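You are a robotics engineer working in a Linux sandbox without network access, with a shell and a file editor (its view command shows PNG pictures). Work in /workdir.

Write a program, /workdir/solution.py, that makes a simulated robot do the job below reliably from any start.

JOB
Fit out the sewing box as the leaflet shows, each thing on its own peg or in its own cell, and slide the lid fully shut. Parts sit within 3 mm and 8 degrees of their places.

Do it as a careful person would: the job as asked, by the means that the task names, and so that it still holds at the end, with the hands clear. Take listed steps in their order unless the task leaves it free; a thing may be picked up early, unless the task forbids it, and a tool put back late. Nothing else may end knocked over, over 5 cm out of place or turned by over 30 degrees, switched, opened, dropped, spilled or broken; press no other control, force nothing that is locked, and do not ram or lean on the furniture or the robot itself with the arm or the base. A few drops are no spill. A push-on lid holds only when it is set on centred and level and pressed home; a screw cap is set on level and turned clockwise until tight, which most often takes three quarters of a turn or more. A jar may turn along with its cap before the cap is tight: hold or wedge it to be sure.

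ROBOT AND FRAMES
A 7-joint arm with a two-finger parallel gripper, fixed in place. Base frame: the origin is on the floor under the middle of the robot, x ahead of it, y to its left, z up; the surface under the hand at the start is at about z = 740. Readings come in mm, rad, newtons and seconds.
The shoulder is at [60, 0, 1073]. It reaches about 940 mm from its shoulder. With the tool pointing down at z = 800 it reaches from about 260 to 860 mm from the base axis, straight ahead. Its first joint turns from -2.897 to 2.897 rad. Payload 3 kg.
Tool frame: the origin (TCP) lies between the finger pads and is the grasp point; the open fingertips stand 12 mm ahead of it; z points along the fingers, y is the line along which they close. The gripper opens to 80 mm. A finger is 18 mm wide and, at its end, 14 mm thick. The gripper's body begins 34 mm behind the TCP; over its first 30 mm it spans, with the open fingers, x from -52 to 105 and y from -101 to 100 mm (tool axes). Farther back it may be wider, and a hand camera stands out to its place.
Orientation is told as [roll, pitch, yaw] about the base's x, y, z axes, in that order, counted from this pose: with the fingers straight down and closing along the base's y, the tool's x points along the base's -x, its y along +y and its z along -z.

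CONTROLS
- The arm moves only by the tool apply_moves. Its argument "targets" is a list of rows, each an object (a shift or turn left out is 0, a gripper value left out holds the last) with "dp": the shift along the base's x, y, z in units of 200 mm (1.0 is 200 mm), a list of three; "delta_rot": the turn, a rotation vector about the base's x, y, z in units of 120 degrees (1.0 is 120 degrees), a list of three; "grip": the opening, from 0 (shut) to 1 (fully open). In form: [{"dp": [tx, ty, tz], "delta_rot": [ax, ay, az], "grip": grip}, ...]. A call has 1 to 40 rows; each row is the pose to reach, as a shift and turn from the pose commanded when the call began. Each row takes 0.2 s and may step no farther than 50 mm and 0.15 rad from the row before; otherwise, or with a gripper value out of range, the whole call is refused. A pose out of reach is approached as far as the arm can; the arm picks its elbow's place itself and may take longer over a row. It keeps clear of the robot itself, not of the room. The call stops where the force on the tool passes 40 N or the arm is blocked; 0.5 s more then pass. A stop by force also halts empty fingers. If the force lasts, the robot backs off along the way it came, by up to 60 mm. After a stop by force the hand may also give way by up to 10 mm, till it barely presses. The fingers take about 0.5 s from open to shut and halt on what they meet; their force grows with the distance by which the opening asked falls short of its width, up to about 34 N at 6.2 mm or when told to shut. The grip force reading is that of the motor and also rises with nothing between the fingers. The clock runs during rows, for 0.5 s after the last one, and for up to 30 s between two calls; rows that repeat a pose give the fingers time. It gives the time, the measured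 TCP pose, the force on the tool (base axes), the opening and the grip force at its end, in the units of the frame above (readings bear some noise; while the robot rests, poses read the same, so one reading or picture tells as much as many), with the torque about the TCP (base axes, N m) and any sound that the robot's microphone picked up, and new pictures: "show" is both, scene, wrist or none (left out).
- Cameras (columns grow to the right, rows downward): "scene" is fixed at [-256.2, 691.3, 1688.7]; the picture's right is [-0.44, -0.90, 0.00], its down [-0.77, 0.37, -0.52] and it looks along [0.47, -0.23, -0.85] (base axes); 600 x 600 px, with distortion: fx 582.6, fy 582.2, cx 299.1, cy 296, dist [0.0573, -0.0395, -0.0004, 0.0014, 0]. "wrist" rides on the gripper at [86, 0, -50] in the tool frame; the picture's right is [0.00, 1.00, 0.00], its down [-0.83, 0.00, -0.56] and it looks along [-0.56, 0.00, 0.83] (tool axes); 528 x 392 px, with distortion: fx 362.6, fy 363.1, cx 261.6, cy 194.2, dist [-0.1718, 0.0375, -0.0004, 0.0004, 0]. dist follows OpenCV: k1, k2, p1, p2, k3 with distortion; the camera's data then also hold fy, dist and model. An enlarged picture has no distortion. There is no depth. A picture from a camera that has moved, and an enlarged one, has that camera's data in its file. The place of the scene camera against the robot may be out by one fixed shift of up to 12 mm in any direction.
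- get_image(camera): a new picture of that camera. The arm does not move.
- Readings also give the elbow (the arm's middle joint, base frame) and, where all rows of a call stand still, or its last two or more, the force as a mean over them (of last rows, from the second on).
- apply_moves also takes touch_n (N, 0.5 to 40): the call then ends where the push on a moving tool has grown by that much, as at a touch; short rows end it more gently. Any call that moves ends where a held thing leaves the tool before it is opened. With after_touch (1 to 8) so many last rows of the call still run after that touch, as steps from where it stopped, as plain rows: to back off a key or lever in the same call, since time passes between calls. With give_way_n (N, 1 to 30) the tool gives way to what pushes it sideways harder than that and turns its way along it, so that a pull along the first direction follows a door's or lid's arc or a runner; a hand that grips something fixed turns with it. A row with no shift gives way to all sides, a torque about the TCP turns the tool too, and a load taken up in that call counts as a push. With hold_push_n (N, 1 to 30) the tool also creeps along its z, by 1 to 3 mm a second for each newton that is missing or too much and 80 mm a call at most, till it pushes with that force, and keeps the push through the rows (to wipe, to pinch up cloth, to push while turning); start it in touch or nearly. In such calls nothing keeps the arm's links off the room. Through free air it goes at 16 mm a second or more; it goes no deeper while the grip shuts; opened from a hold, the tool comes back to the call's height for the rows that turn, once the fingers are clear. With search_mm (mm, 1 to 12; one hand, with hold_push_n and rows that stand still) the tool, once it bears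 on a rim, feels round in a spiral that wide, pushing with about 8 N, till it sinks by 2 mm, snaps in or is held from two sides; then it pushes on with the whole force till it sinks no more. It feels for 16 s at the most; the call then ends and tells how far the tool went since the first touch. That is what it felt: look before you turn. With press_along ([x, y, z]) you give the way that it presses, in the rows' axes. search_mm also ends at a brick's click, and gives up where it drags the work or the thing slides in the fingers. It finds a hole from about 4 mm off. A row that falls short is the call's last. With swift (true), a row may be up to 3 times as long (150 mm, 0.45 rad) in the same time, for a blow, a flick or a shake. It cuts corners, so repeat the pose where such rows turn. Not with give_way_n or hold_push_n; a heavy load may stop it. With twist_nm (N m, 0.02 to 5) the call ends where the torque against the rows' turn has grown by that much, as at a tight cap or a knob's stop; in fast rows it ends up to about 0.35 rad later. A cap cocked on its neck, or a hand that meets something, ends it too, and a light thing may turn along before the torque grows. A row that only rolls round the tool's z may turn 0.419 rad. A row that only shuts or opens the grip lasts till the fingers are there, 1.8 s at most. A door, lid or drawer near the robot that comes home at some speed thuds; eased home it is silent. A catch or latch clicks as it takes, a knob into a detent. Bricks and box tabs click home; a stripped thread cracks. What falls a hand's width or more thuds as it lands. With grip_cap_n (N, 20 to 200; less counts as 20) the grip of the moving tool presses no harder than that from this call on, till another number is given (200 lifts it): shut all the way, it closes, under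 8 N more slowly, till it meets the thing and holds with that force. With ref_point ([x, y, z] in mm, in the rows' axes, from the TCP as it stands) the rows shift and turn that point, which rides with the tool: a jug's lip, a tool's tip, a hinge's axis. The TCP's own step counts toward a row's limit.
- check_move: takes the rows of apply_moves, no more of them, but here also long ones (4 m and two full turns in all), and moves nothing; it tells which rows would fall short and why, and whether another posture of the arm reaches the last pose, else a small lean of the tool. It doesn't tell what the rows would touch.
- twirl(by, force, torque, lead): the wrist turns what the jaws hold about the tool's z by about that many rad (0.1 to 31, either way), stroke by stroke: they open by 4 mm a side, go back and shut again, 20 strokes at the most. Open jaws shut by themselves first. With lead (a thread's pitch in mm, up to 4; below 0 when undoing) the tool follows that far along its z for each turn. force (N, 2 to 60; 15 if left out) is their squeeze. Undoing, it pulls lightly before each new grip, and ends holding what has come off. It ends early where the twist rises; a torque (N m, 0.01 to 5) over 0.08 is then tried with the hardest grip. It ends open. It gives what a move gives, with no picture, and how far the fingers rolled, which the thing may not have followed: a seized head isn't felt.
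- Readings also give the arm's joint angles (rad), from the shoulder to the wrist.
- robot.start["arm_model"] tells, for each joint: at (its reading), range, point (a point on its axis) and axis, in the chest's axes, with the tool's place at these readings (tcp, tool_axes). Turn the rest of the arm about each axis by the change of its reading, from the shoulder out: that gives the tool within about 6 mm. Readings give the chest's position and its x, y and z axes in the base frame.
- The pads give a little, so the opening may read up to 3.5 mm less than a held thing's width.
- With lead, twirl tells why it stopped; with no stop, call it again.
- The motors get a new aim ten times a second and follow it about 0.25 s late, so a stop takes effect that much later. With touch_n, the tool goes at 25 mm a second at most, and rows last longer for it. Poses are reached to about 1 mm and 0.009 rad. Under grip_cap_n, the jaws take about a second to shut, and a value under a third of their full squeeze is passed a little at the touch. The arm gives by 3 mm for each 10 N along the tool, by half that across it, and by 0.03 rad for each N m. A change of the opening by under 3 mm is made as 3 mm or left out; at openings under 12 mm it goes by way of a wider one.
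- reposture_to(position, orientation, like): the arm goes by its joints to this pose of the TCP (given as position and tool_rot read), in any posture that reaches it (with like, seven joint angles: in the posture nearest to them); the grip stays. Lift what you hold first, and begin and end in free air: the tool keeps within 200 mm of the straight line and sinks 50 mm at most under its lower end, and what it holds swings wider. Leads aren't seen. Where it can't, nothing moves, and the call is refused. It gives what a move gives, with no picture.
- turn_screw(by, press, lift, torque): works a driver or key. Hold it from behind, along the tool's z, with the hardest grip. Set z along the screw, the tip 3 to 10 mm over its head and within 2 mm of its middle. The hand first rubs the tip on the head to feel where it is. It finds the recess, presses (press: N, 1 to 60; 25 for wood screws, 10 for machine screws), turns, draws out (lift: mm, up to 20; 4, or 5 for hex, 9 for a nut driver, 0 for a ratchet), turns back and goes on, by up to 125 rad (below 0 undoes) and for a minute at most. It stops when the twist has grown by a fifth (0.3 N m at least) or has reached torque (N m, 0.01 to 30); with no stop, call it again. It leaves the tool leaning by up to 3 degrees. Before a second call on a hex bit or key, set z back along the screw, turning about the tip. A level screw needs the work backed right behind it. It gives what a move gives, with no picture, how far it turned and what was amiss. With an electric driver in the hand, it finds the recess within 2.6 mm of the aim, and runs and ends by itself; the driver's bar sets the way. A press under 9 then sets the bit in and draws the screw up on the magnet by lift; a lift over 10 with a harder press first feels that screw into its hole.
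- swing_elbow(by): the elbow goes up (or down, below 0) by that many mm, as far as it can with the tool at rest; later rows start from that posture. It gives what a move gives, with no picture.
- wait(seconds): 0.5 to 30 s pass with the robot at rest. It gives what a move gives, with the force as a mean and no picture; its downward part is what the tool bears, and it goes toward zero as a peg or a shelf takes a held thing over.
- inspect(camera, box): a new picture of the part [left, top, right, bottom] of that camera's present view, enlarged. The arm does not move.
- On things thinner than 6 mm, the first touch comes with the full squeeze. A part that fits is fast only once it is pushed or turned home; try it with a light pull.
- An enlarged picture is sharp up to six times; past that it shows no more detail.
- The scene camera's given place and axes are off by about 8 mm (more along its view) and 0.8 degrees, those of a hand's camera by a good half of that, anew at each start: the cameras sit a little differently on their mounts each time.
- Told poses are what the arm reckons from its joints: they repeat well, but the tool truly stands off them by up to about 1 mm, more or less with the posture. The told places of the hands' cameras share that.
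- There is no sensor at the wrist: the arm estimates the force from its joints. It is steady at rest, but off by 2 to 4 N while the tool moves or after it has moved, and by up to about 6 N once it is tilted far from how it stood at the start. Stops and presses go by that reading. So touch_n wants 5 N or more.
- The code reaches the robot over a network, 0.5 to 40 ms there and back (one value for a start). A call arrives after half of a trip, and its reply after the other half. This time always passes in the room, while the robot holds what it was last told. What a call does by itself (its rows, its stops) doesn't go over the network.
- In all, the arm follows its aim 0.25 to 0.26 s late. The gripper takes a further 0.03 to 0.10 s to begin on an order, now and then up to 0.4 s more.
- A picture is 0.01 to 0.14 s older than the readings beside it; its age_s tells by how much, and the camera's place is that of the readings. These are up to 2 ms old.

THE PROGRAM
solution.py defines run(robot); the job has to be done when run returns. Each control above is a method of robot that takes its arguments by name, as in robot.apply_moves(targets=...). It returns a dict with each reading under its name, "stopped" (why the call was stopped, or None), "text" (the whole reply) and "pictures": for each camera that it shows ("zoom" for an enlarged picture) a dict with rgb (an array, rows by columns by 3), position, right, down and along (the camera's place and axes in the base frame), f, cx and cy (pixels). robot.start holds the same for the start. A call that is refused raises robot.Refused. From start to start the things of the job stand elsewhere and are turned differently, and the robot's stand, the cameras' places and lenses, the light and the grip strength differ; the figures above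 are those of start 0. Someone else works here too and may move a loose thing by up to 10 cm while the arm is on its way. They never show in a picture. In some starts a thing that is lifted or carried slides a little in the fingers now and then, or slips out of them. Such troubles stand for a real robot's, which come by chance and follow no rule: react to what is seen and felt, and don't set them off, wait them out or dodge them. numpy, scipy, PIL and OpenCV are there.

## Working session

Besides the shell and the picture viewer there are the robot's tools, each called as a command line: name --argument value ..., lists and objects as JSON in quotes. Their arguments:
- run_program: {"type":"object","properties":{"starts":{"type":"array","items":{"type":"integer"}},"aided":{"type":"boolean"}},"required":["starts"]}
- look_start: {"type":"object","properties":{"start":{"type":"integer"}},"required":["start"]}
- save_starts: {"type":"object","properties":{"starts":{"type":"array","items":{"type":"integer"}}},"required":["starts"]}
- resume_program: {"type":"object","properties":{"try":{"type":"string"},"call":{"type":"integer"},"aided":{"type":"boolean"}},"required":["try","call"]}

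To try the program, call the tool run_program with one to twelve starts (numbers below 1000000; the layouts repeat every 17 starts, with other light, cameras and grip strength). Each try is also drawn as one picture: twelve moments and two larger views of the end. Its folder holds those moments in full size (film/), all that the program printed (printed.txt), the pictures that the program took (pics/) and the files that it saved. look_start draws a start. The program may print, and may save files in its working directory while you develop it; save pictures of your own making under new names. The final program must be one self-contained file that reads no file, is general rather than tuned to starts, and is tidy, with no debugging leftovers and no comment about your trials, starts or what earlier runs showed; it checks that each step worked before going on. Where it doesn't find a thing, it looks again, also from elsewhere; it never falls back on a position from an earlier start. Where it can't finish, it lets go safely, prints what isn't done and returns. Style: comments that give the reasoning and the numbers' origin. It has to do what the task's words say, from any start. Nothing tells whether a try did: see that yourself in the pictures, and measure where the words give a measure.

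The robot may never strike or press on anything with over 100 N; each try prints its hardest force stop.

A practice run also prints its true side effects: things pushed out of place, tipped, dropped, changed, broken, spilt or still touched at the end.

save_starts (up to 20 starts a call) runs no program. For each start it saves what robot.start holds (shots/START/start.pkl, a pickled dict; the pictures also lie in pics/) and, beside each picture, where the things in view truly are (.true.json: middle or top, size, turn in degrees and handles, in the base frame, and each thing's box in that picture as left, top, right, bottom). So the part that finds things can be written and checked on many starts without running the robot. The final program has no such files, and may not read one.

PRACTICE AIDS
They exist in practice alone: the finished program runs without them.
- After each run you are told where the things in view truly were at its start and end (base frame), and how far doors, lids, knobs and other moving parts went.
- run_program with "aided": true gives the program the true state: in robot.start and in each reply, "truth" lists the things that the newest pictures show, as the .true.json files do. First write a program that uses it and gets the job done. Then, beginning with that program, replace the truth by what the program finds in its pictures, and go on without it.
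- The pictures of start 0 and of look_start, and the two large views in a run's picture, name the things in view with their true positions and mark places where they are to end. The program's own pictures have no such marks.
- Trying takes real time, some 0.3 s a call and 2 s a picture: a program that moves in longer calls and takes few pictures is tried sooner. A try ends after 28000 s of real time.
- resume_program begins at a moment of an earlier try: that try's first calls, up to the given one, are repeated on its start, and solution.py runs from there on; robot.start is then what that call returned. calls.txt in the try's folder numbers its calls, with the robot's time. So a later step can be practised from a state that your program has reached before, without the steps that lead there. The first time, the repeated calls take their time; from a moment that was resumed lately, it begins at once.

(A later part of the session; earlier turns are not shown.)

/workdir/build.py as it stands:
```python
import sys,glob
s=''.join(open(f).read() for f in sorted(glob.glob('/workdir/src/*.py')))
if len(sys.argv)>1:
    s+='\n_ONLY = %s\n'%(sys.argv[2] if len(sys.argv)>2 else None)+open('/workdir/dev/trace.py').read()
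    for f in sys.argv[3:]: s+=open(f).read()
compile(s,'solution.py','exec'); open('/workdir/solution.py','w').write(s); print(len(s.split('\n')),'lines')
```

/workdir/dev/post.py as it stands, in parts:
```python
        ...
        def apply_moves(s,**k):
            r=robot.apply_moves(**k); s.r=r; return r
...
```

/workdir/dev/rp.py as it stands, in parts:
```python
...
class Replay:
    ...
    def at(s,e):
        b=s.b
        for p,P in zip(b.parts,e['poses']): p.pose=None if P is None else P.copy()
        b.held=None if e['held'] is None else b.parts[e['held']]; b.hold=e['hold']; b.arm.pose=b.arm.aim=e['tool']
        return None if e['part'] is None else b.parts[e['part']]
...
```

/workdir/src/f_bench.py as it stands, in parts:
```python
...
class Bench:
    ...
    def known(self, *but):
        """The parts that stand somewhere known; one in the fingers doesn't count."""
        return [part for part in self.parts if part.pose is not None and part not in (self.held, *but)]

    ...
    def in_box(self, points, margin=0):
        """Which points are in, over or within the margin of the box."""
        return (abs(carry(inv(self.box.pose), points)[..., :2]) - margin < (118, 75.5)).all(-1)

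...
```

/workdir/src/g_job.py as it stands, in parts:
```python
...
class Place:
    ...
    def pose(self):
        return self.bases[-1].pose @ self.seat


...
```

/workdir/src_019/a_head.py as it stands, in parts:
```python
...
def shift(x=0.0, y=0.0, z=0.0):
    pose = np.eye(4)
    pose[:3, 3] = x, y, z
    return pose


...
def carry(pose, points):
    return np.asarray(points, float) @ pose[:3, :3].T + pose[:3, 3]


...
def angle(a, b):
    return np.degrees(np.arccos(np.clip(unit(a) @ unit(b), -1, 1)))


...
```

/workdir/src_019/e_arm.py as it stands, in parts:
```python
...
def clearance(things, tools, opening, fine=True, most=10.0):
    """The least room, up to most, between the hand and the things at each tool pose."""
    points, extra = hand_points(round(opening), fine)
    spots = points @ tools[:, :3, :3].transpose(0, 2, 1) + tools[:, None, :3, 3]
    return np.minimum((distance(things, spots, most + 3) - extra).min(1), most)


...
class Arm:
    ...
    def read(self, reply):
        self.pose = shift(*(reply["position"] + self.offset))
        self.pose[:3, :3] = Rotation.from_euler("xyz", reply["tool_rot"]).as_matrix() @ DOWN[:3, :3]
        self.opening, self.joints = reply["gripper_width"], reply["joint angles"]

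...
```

resume_program --try "019_start37" --call 293

```text
start 37: the program ran to its end; ended at 581 s after 4 calls; force stops 1, the hardest at 40 N; side effects: none; picture: runs/023_start37/film.png
truly, at the start (base frame, mm): walnut sewing box middle [460.0, 531.0, 778.0], turned -45.0 degrees; long divider middle [223.0, 715.0, 772.0], turned 45.0 degrees; short divider middle [257.0, 681.0, 772.0], turned 45.0 degrees; short divider middle [292.0, 646.0, 772.0], turned 45.0 degrees; pink silk reel middle [588.0, 574.0, 757.0], turned 151.0 degrees; orange silk reel middle [720.0, 455.0, 757.0], turned -47.0 degrees; green silk reel middle [787.0, 360.0, 757.0], turned -32.0 degrees; purple silk reel middle [551.0, 620.0, 752.0], turned -37.0 degrees; brass thimble middle [703.0, 373.0, 759.0], turned -127.0 degrees; bobbin block middle [171.0, 512.0, 763.0], turned 73.0 degrees; cream bobbin middle [483.0, 250.0, 755.0], turned 127.0 degrees; cream bobbin middle [550.0, 356.0, 755.0], turned -53.0 degrees; cream bobbin middle [503.0, 302.0, 755.0], turned 71.0 degrees; cream bobbin middle [439.0, 227.0, 755.0], turned -16.0 degrees; red pincushion middle [116.0, 752.0, 758.0], turned -29.0 degrees; round tape measure middle [573.0, 160.0, 758.0], turned 164.0 degrees
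truly, at the end (base frame, mm): walnut sewing box middle [461.0, 531.0, 778.0], turned -45.0 degrees; long divider middle [470.0, 540.0, 771.0], turned -45.0 degrees; short divider middle [468.0, 486.0, 771.0], turned 45.0 degrees; short divider middle [416.0, 538.0, 771.0], turned 45.0 degrees; pink silk reel middle [432.0, 621.0, 771.0], turned -163.0 degrees; orange silk reel middle [462.0, 591.0, 771.0], turned -16.0 degrees; green silk reel middle [491.0, 562.0, 771.0], turned -3.0 degrees; purple silk reel middle [521.0, 531.0, 771.0], turned 54.0 degrees; brass thimble middle [550.0, 502.0, 780.0], turned -158.0 degrees; bobbin block middle [440.0, 512.0, 768.0], turned -46.0 degrees; cream bobbin middle [443.0, 536.0, 778.0], turned 51.0 degrees; cream bobbin middle [550.0, 356.0, 755.0], turned -53.0 degrees; cream bobbin middle [503.0, 302.0, 755.0], turned 71.0 degrees; cream bobbin middle [464.0, 514.0, 778.0], turned 44.0 degrees; red pincushion middle [116.0, 752.0, 758.0], turned -29.0 degrees; round tape measure middle [573.0, 160.0, 758.0], turned 164.0 degrees
579.0 [461.1, 513.3, 799.5] 19.2 25.8 [0.6, 1.2, -0.6] None
579.7 [461.1, 513.3, 799.5] 19.2 26.4 [0.7, 1.3, -0.7] None
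580.5 [461.1, 513.2, 799.7] 29.4 0.7 [0.0, 1.2, -0.1] stopped in row 1: the force on the tool passed its limit at 40 N (the readings are from after the stop); the commanded pose is now the measured one
581.3 [461.1, 513.2, 799.7] 24.3 0.1 [0.3, 1.3, -0.9] None
```

```bash
cd /workdir && cat > solution.py <<'EOF'
def run(robot):
    def show(r): print(r["clock"], r["position"], r["gripper_width"], r["grip_force"], r["ft_force"], r["stopped"])
    show(robot.apply_moves(targets=[{"dp": [0, 0, -0.6 / 200]}] * 2))
    show(robot.apply_moves(targets=[{"grip": 24.2 / 80}]))
EOF
```

```text
(no output)
```

resume_program --try "019_start37" --call 293

```text
start 37: the program ran to its end; ended at 580 s after 2 calls; force stops 0; side effects: sb short0 is still touched; picture: runs/024_start37/film.png
truly, at the start (base frame, mm): walnut sewing box middle [460.0, 531.0, 778.0], turned -45.0 degrees; long divider middle [223.0, 715.0, 772.0], turned 45.0 degrees; short divider middle [257.0, 681.0, 772.0], turned 45.0 degrees; short divider middle [292.0, 646.0, 772.0], turned 45.0 degrees; pink silk reel middle [588.0, 574.0, 757.0], turned 151.0 degrees; orange silk reel middle [720.0, 455.0, 757.0], turned -47.0 degrees; green silk reel middle [787.0, 360.0, 757.0], turned -32.0 degrees; purple silk reel middle [551.0, 620.0, 752.0], turned -37.0 degrees; brass thimble middle [703.0, 373.0, 759.0], turned -127.0 degrees; bobbin block middle [171.0, 512.0, 763.0], turned 73.0 degrees; cream bobbin middle [483.0, 250.0, 755.0], turned 127.0 degrees; cream bobbin middle [550.0, 356.0, 755.0], turned -53.0 degrees; cream bobbin middle [503.0, 302.0, 755.0], turned 71.0 degrees; cream bobbin middle [439.0, 227.0, 755.0], turned -16.0 degrees; red pincushion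 middle [116.0, 752.0, 758.0], turned -29.0 degrees; round tape measure middle [573.0, 160.0, 758.0], turned 164.0 degrees
truly, at the end (base frame, mm): walnut sewing box middle [461.0, 530.0, 778.0], turned -45.0 degrees; long divider middle [470.0, 539.0, 771.0], turned -45.0 degrees; short divider middle [468.0, 484.0, 771.0], turned 45.0 degrees; short divider middle [416.0, 537.0, 771.0], turned 45.0 degrees; pink silk reel middle [432.0, 620.0, 771.0], turned -163.0 degrees; orange silk reel middle [462.0, 591.0, 771.0], turned -16.0 degrees; green silk reel middle [492.0, 561.0, 771.0], turned -3.0 degrees; purple silk reel middle [521.0, 531.0, 771.0], turned 54.0 degrees; brass thimble middle [550.0, 501.0, 780.0], turned -158.0 degrees; bobbin block middle [440.0, 511.0, 768.0], turned -46.0 degrees; cream bobbin middle [443.0, 535.0, 778.0], turned 51.0 degrees; cream bobbin middle [503.0, 302.0, 755.0], turned 71.0 degrees; cream bobbin middle [464.0, 513.0, 778.0], turned 45.0 degrees; red pincushion middle [116.0, 752.0, 758.0], turned -29.0 degrees; round tape measure middle [573.0, 160.0, 758.0], turned 164.0 degrees; clear sliding lid middle [333.0, 400.0, 760.0], turned -45.0 degrees
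579.2 [461.1, 513.4, 798.6] 19.2 25.8 [0.8, 1.2, -0.8] None
580.1 [461.0, 513.3, 798.9] 24.3 0.1 [0.7, 1.1, 0.2] None
```

```bash
cd /workdir && cat > solution.py <<'EOF'
def run(robot):
    def show(r): print(r["clock"], r["position"], r["gripper_width"], r["grip_force"], r["ft_force"], r["stopped"])
    show(robot.apply_moves(targets=[{"grip": 0}] * 2, grip_cap_n=20))
    show(robot.apply_moves(targets=[{"grip": 24.2 / 80}]))
    r = robot.apply_moves(targets=[{"dp": [0, 0, 0.2]}, {"dp": [0, 0, 0.4]}], grip_cap_n=200)
    for w in (0, 24, 24, 0, 40):
        r = robot.apply_moves(targets=[{"grip": w / 80, "dp": [0, 0, 0.001]}]); show(r)
EOF
```

```text
(no output)
```

resume_program --try "019_start37" --call 293

```text
start 37: the program ran to its end; ended at 585 s after 8 calls; force stops 1, the hardest at 40 N; side effects: none; picture: runs/025_start37/film.png
truly, at the start (base frame, mm): walnut sewing box middle [460.0, 531.0, 778.0], turned -45.0 degrees; long divider middle [223.0, 715.0, 772.0], turned 45.0 degrees; short divider middle [257.0, 681.0, 772.0], turned 45.0 degrees; short divider middle [292.0, 646.0, 772.0], turned 45.0 degrees; pink silk reel middle [588.0, 574.0, 757.0], turned 151.0 degrees; orange silk reel middle [720.0, 455.0, 757.0], turned -47.0 degrees; green silk reel middle [787.0, 360.0, 757.0], turned -32.0 degrees; purple silk reel middle [551.0, 620.0, 752.0], turned -37.0 degrees; brass thimble middle [703.0, 373.0, 759.0], turned -127.0 degrees; bobbin block middle [171.0, 512.0, 763.0], turned 73.0 degrees; cream bobbin middle [483.0, 250.0, 755.0], turned 127.0 degrees; cream bobbin middle [550.0, 356.0, 755.0], turned -53.0 degrees; cream bobbin middle [503.0, 302.0, 755.0], turned 71.0 degrees; cream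 bobbin middle [439.0, 227.0, 755.0], turned -16.0 degrees; red pincushion middle [116.0, 752.0, 758.0], turned -29.0 degrees; round tape measure middle [573.0, 160.0, 758.0], turned 164.0 degrees
truly, at the end (base frame, mm): walnut sewing box middle [461.0, 531.0, 778.0], turned -45.0 degrees; long divider middle [470.0, 540.0, 771.0], turned -45.0 degrees; short divider middle [468.0, 485.0, 771.0], turned 45.0 degrees; short divider middle [416.0, 538.0, 771.0], turned 45.0 degrees; pink silk reel middle [432.0, 621.0, 771.0], turned -163.0 degrees; orange silk reel middle [462.0, 591.0, 771.0], turned -16.0 degrees; green silk reel middle [491.0, 562.0, 771.0], turned -3.0 degrees; purple silk reel middle [521.0, 531.0, 771.0], turned 54.0 degrees; brass thimble middle [550.0, 502.0, 780.0], turned -158.0 degrees; bobbin block middle [440.0, 512.0, 768.0], turned -46.0 degrees; cream bobbin middle [443.0, 536.0, 778.0], turned 51.0 degrees; cream bobbin middle [550.0, 356.0, 755.0], turned -53.0 degrees; cream bobbin middle [503.0, 302.0, 755.0], turned 71.0 degrees; cream bobbin middle [464.0, 514.0, 778.0], turned 44.0 degrees; red pincushion middle [116.0, 752.0, 758.0], turned -29.0 degrees; round tape measure middle [573.0, 160.0, 758.0], turned 164.0 degrees
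579.2 [461.1, 513.3, 799.5] 19.2 25.8 [0.8, 1.2, -0.8] None
580.0 [460.9, 512.9, 800.3] 29.4 0.2 [0.7, 0.4, -0.5] stopped in row 1: the force on the tool passed its limit at 40 N (the readings are from after the stop); the commanded pose is now the measured one
581.9 [460.6, 513.1, 880.4] 0.0 18.4 [0.5, 0.5, -0.6] None
582.9 [460.6, 513.1, 880.3] 24.0 0.2 [0.6, 0.7, -0.5] None
583.6 [460.6, 513.1, 880.3] 24.0 0.0 [0.7, 0.7, -0.5] None
584.5 [460.6, 513.1, 880.3] 0.0 20.5 [0.6, 0.5, -0.5] None
585.5 [460.7, 513.2, 881.5] 39.9 0.1 [0.6, 0.2, -0.1] None
```

```bash
cd /workdir/dev && cat > e4.py <<'EOF'
from rp import *
import collections
out=collections.defaultdict(list)
for d in sorted(glob.glob('/workdir/runs/01[79]_start*')):
    R=Replay(d.split('/')[-1]); j=R.job; b=R.b
    for i,e in enumerate(R.ev):
        if e['name']=='let':
            part=R.at(e)
            if not hasattr(part,'home') or not b.in_box(e['tool'][:3,3]): continue
            o=R.S['pics'][e['pic']-1][2]+1
            T=e['tool'][None]; box0=b.box.pose.copy()
            c4,c10=(clearance(b.known(),T,o+k)[0] for k in (4,10))
            drop=(carry(inv(part.home)@e['tool']@e['hold'],part.shape.middle)-part.shape.middle)
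            nx=[x for x in R.ev[i+1:] if x['name']=='seat']
            if not nx: continue
            R.at(nx[0]); mv=norm((b.box.pose-box0)[:2,3]); err=norm((part.middle-carry(part.home,part.shape.middle))[:2])
            out[part.kind.name.split()[-1]].append((c4,c10,drop[2],mv,err,angle(T[0,:3,2],-Z)))
for k,v in out.items():
    v=np.array(v); print(k,len(v),'c4',np.percentile(v[:,0],[0,50]),'c10',np.percentile(v[:,1],[0,10,50]),'drop',np.percentile(v[:,2],[0,50,100]),'boxmove',np.percentile(v[:,3],[50,90,100]))
    neg=v[v[:,1]<0]
    if len(neg): print('   neg',len(neg),'mv',neg[:,3].mean(),'others',v[v[:,1]>=0][:,3].mean() if (v[:,1]>=0).any() else None, 'corr',np.corrcoef(v[:,1],v[:,3])[0,1])
    if k in('block','measure','pincushion'): print(v[np.argsort(v[:,1])].T)
EOF
OMP_NUM_THREADS=1 timeout 550 python3 e4.py
```

```text
divider 63 c4 [ 4.91 10.  ] c10 [ 1.94  2.43 10.  ] drop [-1.7  -0.47  3.59] boxmove [0.48 0.83 1.57]
reel 83 c4 [1.71 7.47] c10 [0.82 1.42 6.98] drop [-0.13 18.19 65.86] boxmove [0.24 0.42 0.71]
thimble 20 c4 [0.67 1.07] c10 [-2.23 -2.12 -1.71] drop [ 3.43  8.86 10.14] boxmove [0.42 0.72 0.84]
   neg 20 mv 0.44740223754392955 others None corr 0.28882477879773183
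block 20 c4 [4.08 4.85] c10 [4.01 4.2  4.73] drop [15.08 15.98 17.76] boxmove [0.37 0.61 0.76]
[[ 4.08  4.16  4.4   4.51  4.46  4.59  4.75  4.56  4.8   4.84  4.99  4.87  5.    4.86  4.93  4.95  4.94  4.96  5.38  5.21]
 [ 4.01  4.15  4.21  4.36  4.44  4.47  4.52  4.56  4.63  4.73  4.74  4.74  4.79  4.84  4.85  4.86  4.87  4.92  5.    5.1 ]
 [15.8  15.08 15.08 15.91 15.28 16.23 16.79 16.25 15.51 16.23 15.53 16.07 16.05 15.84 15.57 17.76 16.78 15.72 16.27 16.34]
 [ 0.6   0.02  0.23  0.17  0.76  0.19  0.52  0.58  0.27  0.19  0.51  0.44  0.35  0.54  0.49  0.7   0.37  0.35  0.31  0.38]
 [ 1.69  0.62  1.25  1.23  1.48  1.12  0.44  0.45  0.89  0.45  1.31  1.68  0.41  2.19  0.72  0.55  0.39  1.64  0.31  1.19]
 [ 0.92  1.49  1.16  0.38  0.64  1.62  2.41  1.09  0.49  4.7   0.41  1.35  2.01  1.2   0.31  4.3   0.53  1.16  0.4   0.92]]
bobbin 88 c4 [0.56 1.63] c10 [0.07 0.56 1.43] drop [ 9.32 11.18 13.1 ] boxmove [0.4  1.   1.49]
measure 18 c4 [0.85 1.68] c10 [-1.09 -0.84 -0.23] drop [17.53 20.75 22.89] boxmove [0.4  0.88 1.17]
   neg 17 mv 0.46076678263171544 others 0.38540895373407563 corr -0.1173746593600271
[[ 0.85  0.95  1.37  0.96  1.36  1.02  1.87  2.01  1.49  1.76  2.19  1.75  1.49  1.62  1.75  2.06  1.93  2.31]
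 [-1.09 -0.98 -0.78 -0.72 -0.6  -0.6  -0.4  -0.32 -0.3  -0.17 -0.15 -0.13 -0.12 -0.06 -0.05 -0.03 -0.    0.02]
 [19.04 20.51 19.39 17.53 20.98 22.02 18.93 21.01 19.54 22.73 22.17 22.89 19.87 20.14 21.26 22.6  20.12 22.02]
 [ 0.42  0.95  0.45  0.41  0.52  0.33  0.4   0.32  0.28  0.23  0.4   0.18  0.21  1.17  0.85  0.56  0.18  0.39]
 [ 0.52  0.76  0.38  0.37  0.55  0.59  0.44  0.43  0.72  0.52  0.21  0.45  0.47  0.81  1.19  0.3   0.59  0.17]
 [ 7.    6.71  7.11  7.    8.2   7.33  6.88 14.78  6.7   7.34  6.59  7.    6.54  6.59 14.78  6.93  7.4   7.11]]
pincushion 18 c4 [0.41 1.49] c10 [-1.53 -0.85 -0.42] drop [19.04 24.14 27.43] boxmove [0.37 0.59 0.66]
   neg 13 mv 0.32983533298807544 others 0.4617402164867633 corr 0.2599590523786745
[[ 0.41  1.08  1.08  1.18  1.32  1.43  1.48  1.49  1.49  1.49  1.62  1.69  1.73  1.89  2.13  2.12  2.14  2.2 ]
 [-1.53 -0.86 -0.85 -0.76 -0.61 -0.5  -0.46 -0.44 -0.43 -0.41 -0.28 -0.24 -0.2   0.07  0.18  0.18  0.21  0.32]
 [19.04 25.64 23.1  25.81 22.6  24.2  23.09 23.12 24.28 24.09 24.31 24.33 23.94 22.75 23.91 26.39 27.43 26.68]
 [ 0.36  0.36  0.24  0.1   0.56  0.34  0.13  0.66  0.39  0.05  0.38  0.46  0.26  0.57  0.45  0.63  0.39  0.27]
 [ 0.16  0.28  1.71  0.82  0.74  0.99  0.68  0.99  0.14  0.53  0.49  0.79  0.96  0.73  1.08  0.79  0.35  0.9 ]
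 [21.33  6.47  7.51 25.78 15.18  6.99  7.28  6.71  6.53  7.11  6.47  6.99  6.99  7.34  7.22  7.52  6.59 13.84]]
```

```bash
cd /workdir && cat > dev/h_drag.py <<'EOF'

_let2 = Job.let_go
_offs = iter([(3, -2.5), (-2.5, 3), (3.5, 0), (0, 0), (0, 0), (0, 0)])
def _let_off(self, *a):
    part = self.bench.held
    if a[0] and part.kind in (BLOCK, TAPE, CUSHION) and self.bench.in_box(self.arm.pose[:3, 3]):
        self.arm.go(shift(*self.box.pose[:3, :2] @ next(_offs)) @ shift(z=2) @ self.arm.aim, 2)
    return _let2(self, *a)
Job.let_go = _let_off
Job.shut_lid = lambda self: True
EOF
python3 build.py dev "[0,1,2,4,6,8,13,14]" dev/h_drag.py
```

```text
2409 lines
```

run_program --starts '[50,48]' --aided true

```text
start 50: the program ran to its end; ended at 624 s after 290 calls; force stops 0; side effects: none; picture: runs/026_start50/film.png
truly, at the start (base frame, mm): walnut sewing box middle [528.0, 588.0, 778.0], turned -59.0 degrees; long divider middle [258.0, 750.0, 772.0], turned 45.0 degrees; short divider middle [292.0, 716.0, 772.0], turned 45.0 degrees; short divider middle [327.0, 681.0, 772.0], turned 45.0 degrees; pink silk reel middle [718.0, 521.0, 757.0], turned 114.0 degrees; orange silk reel middle [762.0, 476.0, 752.0], turned -45.0 degrees; green silk reel middle [642.0, 468.0, 766.0], turned -168.0 degrees; purple silk reel middle [788.0, 451.0, 752.0], turned 138.0 degrees; brass thimble middle [798.0, 365.0, 759.0], turned -85.0 degrees; bobbin block middle [245.0, 568.0, 763.0], turned 153.0 degrees; cream bobbin middle [466.0, 271.0, 755.0], turned -33.0 degrees; cream bobbin middle [561.0, 233.0, 755.0], turned 166.0 degrees; cream bobbin middle [415.0, 242.0, 749.0], turned 129.0 degrees; cream bobbin middle [503.0, 288.0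, 755.0], turned -38.0 degrees; red pincushion middle [87.0, 801.0, 758.0], turned 142.0 degrees; round tape measure middle [588.0, 144.0, 757.0], turned -166.0 degrees
truly, at the end (base frame, mm): walnut sewing box middle [528.0, 589.0, 778.0], turned -59.0 degrees; long divider middle [539.0, 595.0, 771.0], turned -59.0 degrees; short divider middle [485.0, 606.0, 771.0], turned 31.0 degrees; short divider middle [524.0, 543.0, 771.0], turned 31.0 degrees; pink silk reel middle [718.0, 521.0, 757.0], turned 114.0 degrees; orange silk reel middle [543.0, 647.0, 771.0], turned 171.0 degrees; green silk reel middle [642.0, 468.0, 766.0], turned -168.0 degrees; purple silk reel middle [586.0, 576.0, 771.0], turned -160.0 degrees; brass thimble middle [798.0, 365.0, 759.0], turned -85.0 degrees; bobbin block middle [505.0, 574.0, 768.0], turned 121.0 degrees; cream bobbin middle [466.0, 271.0, 755.0], turned -33.0 degrees; cream bobbin middle [415.0, 242.0, 749.0], turned 129.0 degrees; red pincushion middle [466.0, 638.0, 772.0], turned -147.0 degrees; round tape measure middle [543.0, 511.0, 763.0], turned -58.0 degrees; clear sliding lid middle [368.0, 435.0, 760.0], turned -45.0 degrees; blue project board middle [433.0, 504.0, 744.0], turned -45.0 degrees
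Done: all parts are in place and the lid is shut.

start 48: the program ran to its end; ended at 572 s after 290 calls; force stops 0; side effects: none; picture: runs/026_start48/film.png
truly, at the start (base frame, mm): walnut sewing box middle [425.0, 566.0, 778.0], turned -45.0 degrees; long divider middle [152.0, 788.0, 766.0], turned -171.0 degrees; short divider middle [221.0, 716.0, 772.0], turned 45.0 degrees; short divider middle [257.0, 681.0, 772.0], turned 45.0 degrees; pink silk reel middle [521.0, 429.0, 766.0], turned -116.0 degrees; orange silk reel middle [758.0, 410.0, 752.0], turned -45.0 degrees; green silk reel middle [676.0, 404.0, 766.0], turned -144.0 degrees; purple silk reel middle [469.0, 679.0, 757.0], turned 30.0 degrees; brass thimble middle [622.0, 549.0, 750.0], turned -72.0 degrees; bobbin block middle [203.0, 598.0, 763.0], turned -93.0 degrees; cream bobbin middle [435.0, 257.0, 755.0], turned -123.0 degrees; cream bobbin middle [361.0, 298.0, 755.0], turned 70.0 degrees; cream bobbin middle [445.0, 373.0, 755.0], turned -13.0 degrees; cream bobbin middle [379.0, 259.0, 755.0], turned -100.0 degrees; red pincushion middle [-19.0, 653.0, 763.0], turned -52.0 degrees; round tape measure middle [497.0, 117.0, 755.0], turned -166.0 degrees
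truly, at the end (base frame, mm): walnut sewing box middle [425.0, 565.0, 778.0], turned -45.0 degrees; long divider middle [434.0, 574.0, 771.0], turned -45.0 degrees; short divider middle [432.0, 520.0, 771.0], turned 45.0 degrees; short divider middle [379.0, 571.0, 771.0], turned 45.0 degrees; pink silk reel middle [521.0, 429.0, 766.0], turned -116.0 degrees; orange silk reel middle [426.0, 626.0, 771.0], turned -126.0 degrees; green silk reel middle [676.0, 404.0, 766.0], turned -144.0 degrees; purple silk reel middle [485.0, 567.0, 771.0], turned 30.0 degrees; bobbin block middle [406.0, 547.0, 768.0], turned 134.0 degrees; cream bobbin middle [435.0, 257.0, 755.0], turned -123.0 degrees; cream bobbin middle [361.0, 298.0, 755.0], turned 70.0 degrees; cream bobbin middle [445.0, 373.0, 755.0], turned -13.0 degrees; cream bobbin middle [379.0, 259.0, 755.0], turned -100.0 degrees; red pincushion middle [353.0, 598.0, 772.0], turned -16.0 degrees; round tape measure middle [459.0, 494.0, 763.0], turned -44.0 degrees; clear sliding lid middle [297.0, 435.0, 760.0], turned -45.0 degrees
Done: all parts are in place and the lid is shut.
```

```bash
cd /workdir && python3 dev/sm.py 026_start50 026_start48 | cut -c1-170
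```

```text
== 026_start50
[70s p16] locate divider holder find0.65 find0.60 find0.60 find0.75,0.74,0.72 fit0.60 find0.60 [-231.4 -135.1 9.4] tilt 0 yaw 135 
[78s p18] locate bobbin fit0.20 find0.34 [237.4 -274.2 -2.4] tilt 33 yaw 177 | e [0.9 0. -3.5] tilt 90 yaw 129.0
[85s p20] locate tape measure fit0.15 find0.43 [411.2 -178.7 8.] tilt 24 yaw 2 | e [-0.2 -1. -1.] tilt 23 yaw -166.0
   ok: lon 56/47 0.7, sho 52/43 0.7, sho 54/39 0.7
[239s p40] locate orange reel fit0.55 find0.55 [217.7 141.1 3.7] tilt 90 yaw 135 | e [-0.8 -0.7 -0.7] tilt 90 yaw -45.0
[239s p40] plan True cost inf grip 4.9 w 25.9 rooms [0. 0.] (tilt 135 spin 146 r 869) (tilt 45 spin 9 r 801)
[239s p40] plan False cost 20.9 grip 4.5 w 25.9 rooms [3.8 8.6] (tilt 23 spin -39 r 841) (tilt 53 spin -106 r 626)
[254s p40] drag True orange reel [-10.6 10.6 -0.]
[254s p40] make_room True
[261s p42] locate orange reel fit0.58 find0.58 [202. 137. 3.8] tilt 90 yaw 135 | e [-0.5 -0.4 -0.6] tilt 90 yaw 135.0
[261s p42] plan False cost 21.8 grip 4.5 w 25.9 rooms [2.9 8.6] (tilt 23 spin -40 r 840) (tilt 53 spin -106 r 626)
[279s p44] hold 0.62 moved [0.6 -0. -0.] turned [0. 1. 0.2] w 24.8 | e [-0.5 -0.8 -0.2] tilt 165 yaw 35.0
[283s p44] let go  [302.7 -125.3 -2.3] force [1.1, -3.4, 4.3] q [9 30 85]
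   ok: ora 69/66 0.6
[331s p52] locate purple reel fit0.64 [253.7 149.8 3.6] tilt 90 yaw 138 | e [-0.6 -1.4 -0.8] tilt 90 yaw 138.0
[331s p52] plan False cost 16.0 grip 5.3 w 25.9 rooms [5.7 10.] (tilt 22 spin -28 r 841) (tilt 53 spin -106 r 624)
[347s p54] hold 0.41 moved [-1.6 1.2 0.2] turned [0. 10.5 0.] w 25.3 | e [-3.3 1. -0.8] tilt 165 yaw -12.0
[352s p54] let go  [218.5 -125.3 -2.] force [-0.2, -3.6, 5.2] q [7 27 75]
   ok: pur 63/66 0.4
[400s p62] locate bobbin block fit0.51 find0.52 [-129. -252. 15.2] tilt 0 yaw 153 | e [-0.1 -1.4 -0.1] tilt 0 yaw 153.0
[400s p62] plan True cost 10.9 grip 1.9 w 36.2 rooms [10. 5.5] (tilt 0 spin -54 r 577) (tilt 0 spin -66 r 707)
[415s p64] hold 0.27 moved [0.7 0.6 1.1] turned [-0.1 -3.6 0.1] w 35.2 | e [0.5 0.1 -0.1] tilt 0 yaw 122.0
[422s p64] let go  [2.2 -2.4 17.5] force [2.4, -0.2, -1.6] q [6 -4 50]
[432s p66] seat bobbin block fit0.32 find0.32 s0.32 HOME err 3.0 mm 0.3 deg [2.5 -1.5 -0.5] | e [-0.2 -1.4 -0.6] tilt 0 yaw 121.0
[446s p66] drag True bobbin block [0. 2.9 0.]
[453s p68] seat bobbin block fit0.30 find0.30,0.18,0.16 s0.30 HOME err 1.0 mm 0.2 deg [0.9 -0.3 -0.5] | e [-1. -1.2 -0.5] tilt 0 yaw 121.0
[464s p70] locate tape measure fit0.68 [411.4 -179.6 8.] tilt 23 yaw 2 | e [-0.1 -0.9 -1.2] tilt 23 yaw -166.0
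[466s p71] tab True [411.4 -179.6 8.] tilt 23 yaw -166 | e [-0.1 -0.9 -1.2] tilt 23 yaw -166.0
[466s p71] plan True cost 20.6 grip 2.8 w 50 rooms [9. 1.8] (tilt 30 spin -88 r 551) (tilt 7 spin -10 r 703)
[484s p73] hold 0.60 moved [-0.2 0.1 0.4] turned [-0. -0.4 0.] w 48.8 | e [0. -0.5 -1.4] tilt 0 yaw -58.0
[496s p73] let go  [-2.4 2.6 22.9] force [-1.5, 0.4, -0.8] q [6 -10 56]
[504s p75] seat tape measure fit0.69 s0.68 HOME err 3.1 mm 0.2 deg [-2. 2.3 -0.6] | e [-0.1 -1. -1.1] tilt 0 yaw -58.0
[517s p75] drag True tape measure [-0.9 -2.9 0.]
[524s p77] seat tape measure fit0.65 s0.65 HOME err 0.3 mm 0.0 deg [-0.1 -0. -0.3] | e [-0. -0.9 -0.7] tilt 0 yaw -58.0
[535s p79] locate pincushion fit0.46 find0.52 [-410.8 -265.1 9.5] tilt 0 yaw -0 | e [0. -0.6 -1.] tilt 0 yaw 142.0
[535s p79] plan True cost 23.1 grip 1.4 w 49.6 rooms [5.2 2.1] (tilt 15 spin -43 r 798) (tilt 15 spin 59 r 756)
[551s p81] hold 0.22 moved [-1. 0.2 -2.7] turned [-0.2 11. 0.1] w 49.0 | e [-1.7 0.1 -4.1] tilt 0 yaw -147.0
[558s p81] let go  [3.4 0.7 28.1] force [0.2, -0.7, -0.9] q [27 -1 70]
[567s p83] seat pincushion fit0.46 find0.48 s0.47 HOME err 2.2 mm 0.1 deg [2.2 -0.3 -0.3] | e [0.2 -0.9 -0.9] tilt 0 yaw -147.0
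[578s p83] drag True pincushion [-0.9 2. 0.]
[583s p85] seat pincushion fit0.50 find0.49 s0.46 HOME err 1.1 mm 0.0 deg [0.5 0.2 -1.] | e [-0.4 -0.9 -1.6] tilt 0 yaw -147.0
[593s p88] recheck ['0.7', '0.9', '1.2', '0.5', '0.5', '1.1', '0.6', '0.6']
[624s p88] end cpu 148s mem 250 MB
== 026_start48
[66s p16] locate tape measure find0.68 find0.74 find0.69 find0.81,0.79,0.76 fit0.25 find0.76 [369.2 -266.7 6.1] tilt 19 yaw 2 | e [1.1 -0. 0.8] tilt 18 yaw -166.0
[77s p18] locate long divider fit0.66 [-350.1 -37.3 18.1] tilt 0 yaw -171 | e [0.8 0.4 1.3] tilt 0 yaw -171.0
[77s p18] plan True cost 4.3 grip 0.6 w 5 rooms [10. 6.3] (tilt 17 spin -119 r 789) (tilt 15 spin 33 r 689)
[98s p20] hold 0.42 moved [-0.3 0.3 -1.2] turned [0.2 -1.6 0.1] w 3.9 | e [0.7 0.8 2.5] tilt 1 yaw -46.0
[107s p20] let go  [-0.6 0.5 1.] force [-0.6, -1.8, 5.1] q [40 -27 42]
[115s p22] seat long divider fit0.52 find0.52 s0.52 HOME err 0.5 mm 0.1 deg [0.1 0.1 -0.4] | e [1.2 0.2 0.5] tilt 0 yaw -45.0
   ok: sho 49/37 0.3
[169s p30] locate short divider fit0.57 find0.58 [-250.2 -38.5 24.2] tilt 0 yaw 45 | e [1.4 1.1 1.3] tilt 0 yaw 45.0
[169s p30] plan True cost 0.0 grip 0.0 w 5 rooms [8.6 10.] (tilt 0 spin -77 r 735) (tilt 0 spin -55 r 641)
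[181s p32] hold 0.42 moved [0.2 -0. 0.5] turned [-0.3 -0.1 0.3] w 3.9 | e [0.9 0.5 2.2] tilt 0 yaw 45.0
[189s p32] let go  [0.2 -0.1 0.2] force [0.2, -0.9, 3.4] q [-3 3 35]
[198s p34] seat short divider fit0.38 find0.39,0.24,0.23 s0.37 HOME err 0.4 mm 0.1 deg [-0.2 -0.1 -0.4] | e [0.8 0.2 1.] tilt 0 yaw 45.0
[210s p36] locate orange reel fit0.66 [346.2 126. 3.5] tilt 90 yaw 135 | e [1.9 0.7 1.3] tilt 90 yaw -45.0
[210s p36] plan False cost 25.0 grip 8.3 w 25.9 rooms [1.8 10.] (tilt 23 spin -32 r 797) (tilt 53 spin -75 r 551)
[222s p37] STOP stopped in row 9: the held thing left the tool; the commanded pose is now the measured one [641.6, 334.5, 821.1] [0.1, -0.1, -0.3] 0.0 []
[222s p37] DROPPED  [359.1 -46.4 32.] force [0.1, -0.1, -0.3] q [-8 19 63]
[234s p41] locate orange reel fit0.03 find0.21 find0.71 fit0.76 [329.8 36.1 17.9] tilt 0 yaw 15 | e [1.6 -0.2 1.6] tilt 180 yaw -115.0
[234s p41] plan True cost 0.0 grip 0.0 w 25.9 rooms [10. 9.6] (tilt 0 spin -15 r 720) (tilt 0 spin -60 r 727)
[248s p42] STOP stopped in row 9: the held thing left the tool; the commanded pose is now the measured one [547.6, 500.2, 853.8] [0.2, 0.1, -0.1] 0.0 []
[248s p42] DROPPED  [175.1 -3. 65.8] force [0.2, 0.1, -0.1] q [-6 5 48]
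   ok: ora 75/67 0.6, pur 77/66 0.2
[328s p58] locate bobbin block fit0.55 find0.55 [-178.4 -135.5 15.4] tilt 0 yaw 87 | e [1.1 0.4 1.6] tilt 0 yaw -93.0
[328s p58] plan True cost 11.0 grip 1.9 w 36.2 rooms [10. 5.2] (tilt 0 spin 58 r 619) (tilt 0 spin -58 r 630)
[342s p59] grasp False opening 49.9
[355s p63] locate bobbin block fit0.00 find find0.59 fit0.58 [-237.1 -215.4 15.4] tilt 0 yaw 87 | e [1.2 0.7 1.5] tilt 0 yaw -93.0
[355s p63] plan True cost 11.0 grip 1.9 w 36.2 rooms [10. 5.2] (tilt 0 spin 48 r 586) (tilt 0 spin -58 r 630)
[370s p65] hold 0.28 moved [0.5 0.4 0.4] turned [0.2 -1.9 -0.1] w 35.0 | e [1.2 0.7 1.8] tilt 0 yaw 135.0
[377s p65] let go  [2.7 -2.9 18.2] force [-0.1, 1.2, -0.3] q [3 -2 38]
[385s p67] seat bobbin block fit0.35 find0.35,0.15 s0.35 HOME err 2.8 mm 0.8 deg [2.7 -0.3 -0.4] | e [2. 0.6 1.6] tilt 0 yaw 134.0
[399s p67] drag True bobbin block [-1.7 2.1 0.]
[406s p69] seat bobbin block fit0.35 find0.35 s0.35 HOME err 0.8 mm 0.9 deg [0.3 0.7 -0.2] | e [1.3 -0. 1.7] tilt 0 yaw 134.0
[417s p71] locate tape measure fit0.75 [369.7 -266.5 6.3] tilt 19 yaw 2 | e [1.1 1. 0.9] tilt 18 yaw -166.0
[418s p72] tab True [369.7 -266.5 6.3] tilt 19 yaw -165 | e [1.1 1. 0.9] tilt 18 yaw -166.0
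[418s p72] plan True cost 20.2 grip 2.8 w 50 rooms [8.4 1.8] (tilt 26 spin -86 r 457) (tilt 7 spin -1 r 637)
[436s p74] hold 0.63 moved [0.1 0.2 0.5] turned [-0.8 -0.4 -0.1] w 48.3 | e [1.1 0.3 1.1] tilt 1 yaw -45.0
[442s p74] let go  [-2.3 2.7 23.9] force [0.3, 0.1, -0.4] q [5 -12 45]
[450s p76] seat tape measure fit0.78 s0.76 HOME err 3.1 mm 0.4 deg [-1.8 2.5 -0.5] | e [1.1 -0.1 0.8] tilt 0 yaw -45.0
[464s p76] drag True tape measure [-0.4 -3.1 0.]
[471s p78] seat tape measure fit0.65 s0.65 HOME err 0.5 mm 0.2 deg [-0. 0.1 -0.4] | e [1.8 0.3 0.8] tilt 0 yaw -45.0
[480s p80] locate pincushion fit0.48 find0.50 [-374.3 -253.8 14.2] tilt 5 yaw 0 | e [1.3 0.1 -0.3] tilt 15 yaw -52.0
[480s p80] plan True cost 19.2 grip 2.8 w 49.6 rooms [8.6 1.8] (tilt 2 spin -2 r 657) (tilt 7 spin 66 r 670)
[498s p82] hold 0.56 moved [-0.6 0.5 2.1] turned [-1.1 9.3 0.3] w 48.3 | e [0.8 0.5 1.3] tilt 10 yaw -16.0
[504s p82] let go  [3.7 0.1 24.3] force [0.5, 0.3, -1.2] q [23 -2 48]
[512s p84] track box True 0.80 [426.5 565.7 749.7] -44.8
[512s p84] seat pincushion fit0.55 find0.56 s0.54 HOME err 2.9 mm 0.0 deg [2.7 0.9 -0.9] | e [1.6 0.6 0.5] tilt 0 yaw -16.0
[524s p84] drag True pincushion [-2.5 1.2 0.]
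[529s p86] seat pincushion fit0.49 find0.49 s0.45 HOME err 1.0 mm 0.0 deg [-0.1 0.3 -0.9] | e [1.1 1.1 0.4] tilt 0 yaw -16.0
[540s p89] recheck ['0.9', '1.1', '1.3', '0.6', '0.6', '1.1', '0.7', '0.7']
[572s p89] end cpu 132s mem 249 MB
```

```bash
cd /workdir && python3 build.py dev && cat > dev/fin.py <<'EOF'
"""true end errors from the last truth seen in an aided dev run"""
import sys,glob,pickle,numpy as np
for d in sys.argv[1:]:
  for f in sorted(glob.glob(f'/workdir/runs/{d}/trace.txt')):
    L=open(f).read().split('\n'); n=lambda w:sum(w in l for l in L)
    rc=[l for l in L if 'recheck' in l]; ld=[l for l in L if 'lid depth' in l]
    print(f.split('/')[-2], L[-2], 'drops',n('DROPPED'),'graspF',n('grasp False'),'NOT',n(' NOT '),'drag',n('drag True'),'room',n('make_room'),'posture',n('POSTURE'),'inf',n('cost inf'),'NONE',n('NONE'),'lidlocs',n('locate lid'),'| max',max([float(x) for x in rc[-1].split('[')[-1].strip(']').replace("'",'').split(',')]) if rc else None, ld[-1].split('depth')[1][:6] if ld else None)
EOF
```

```text
2399 lines
```

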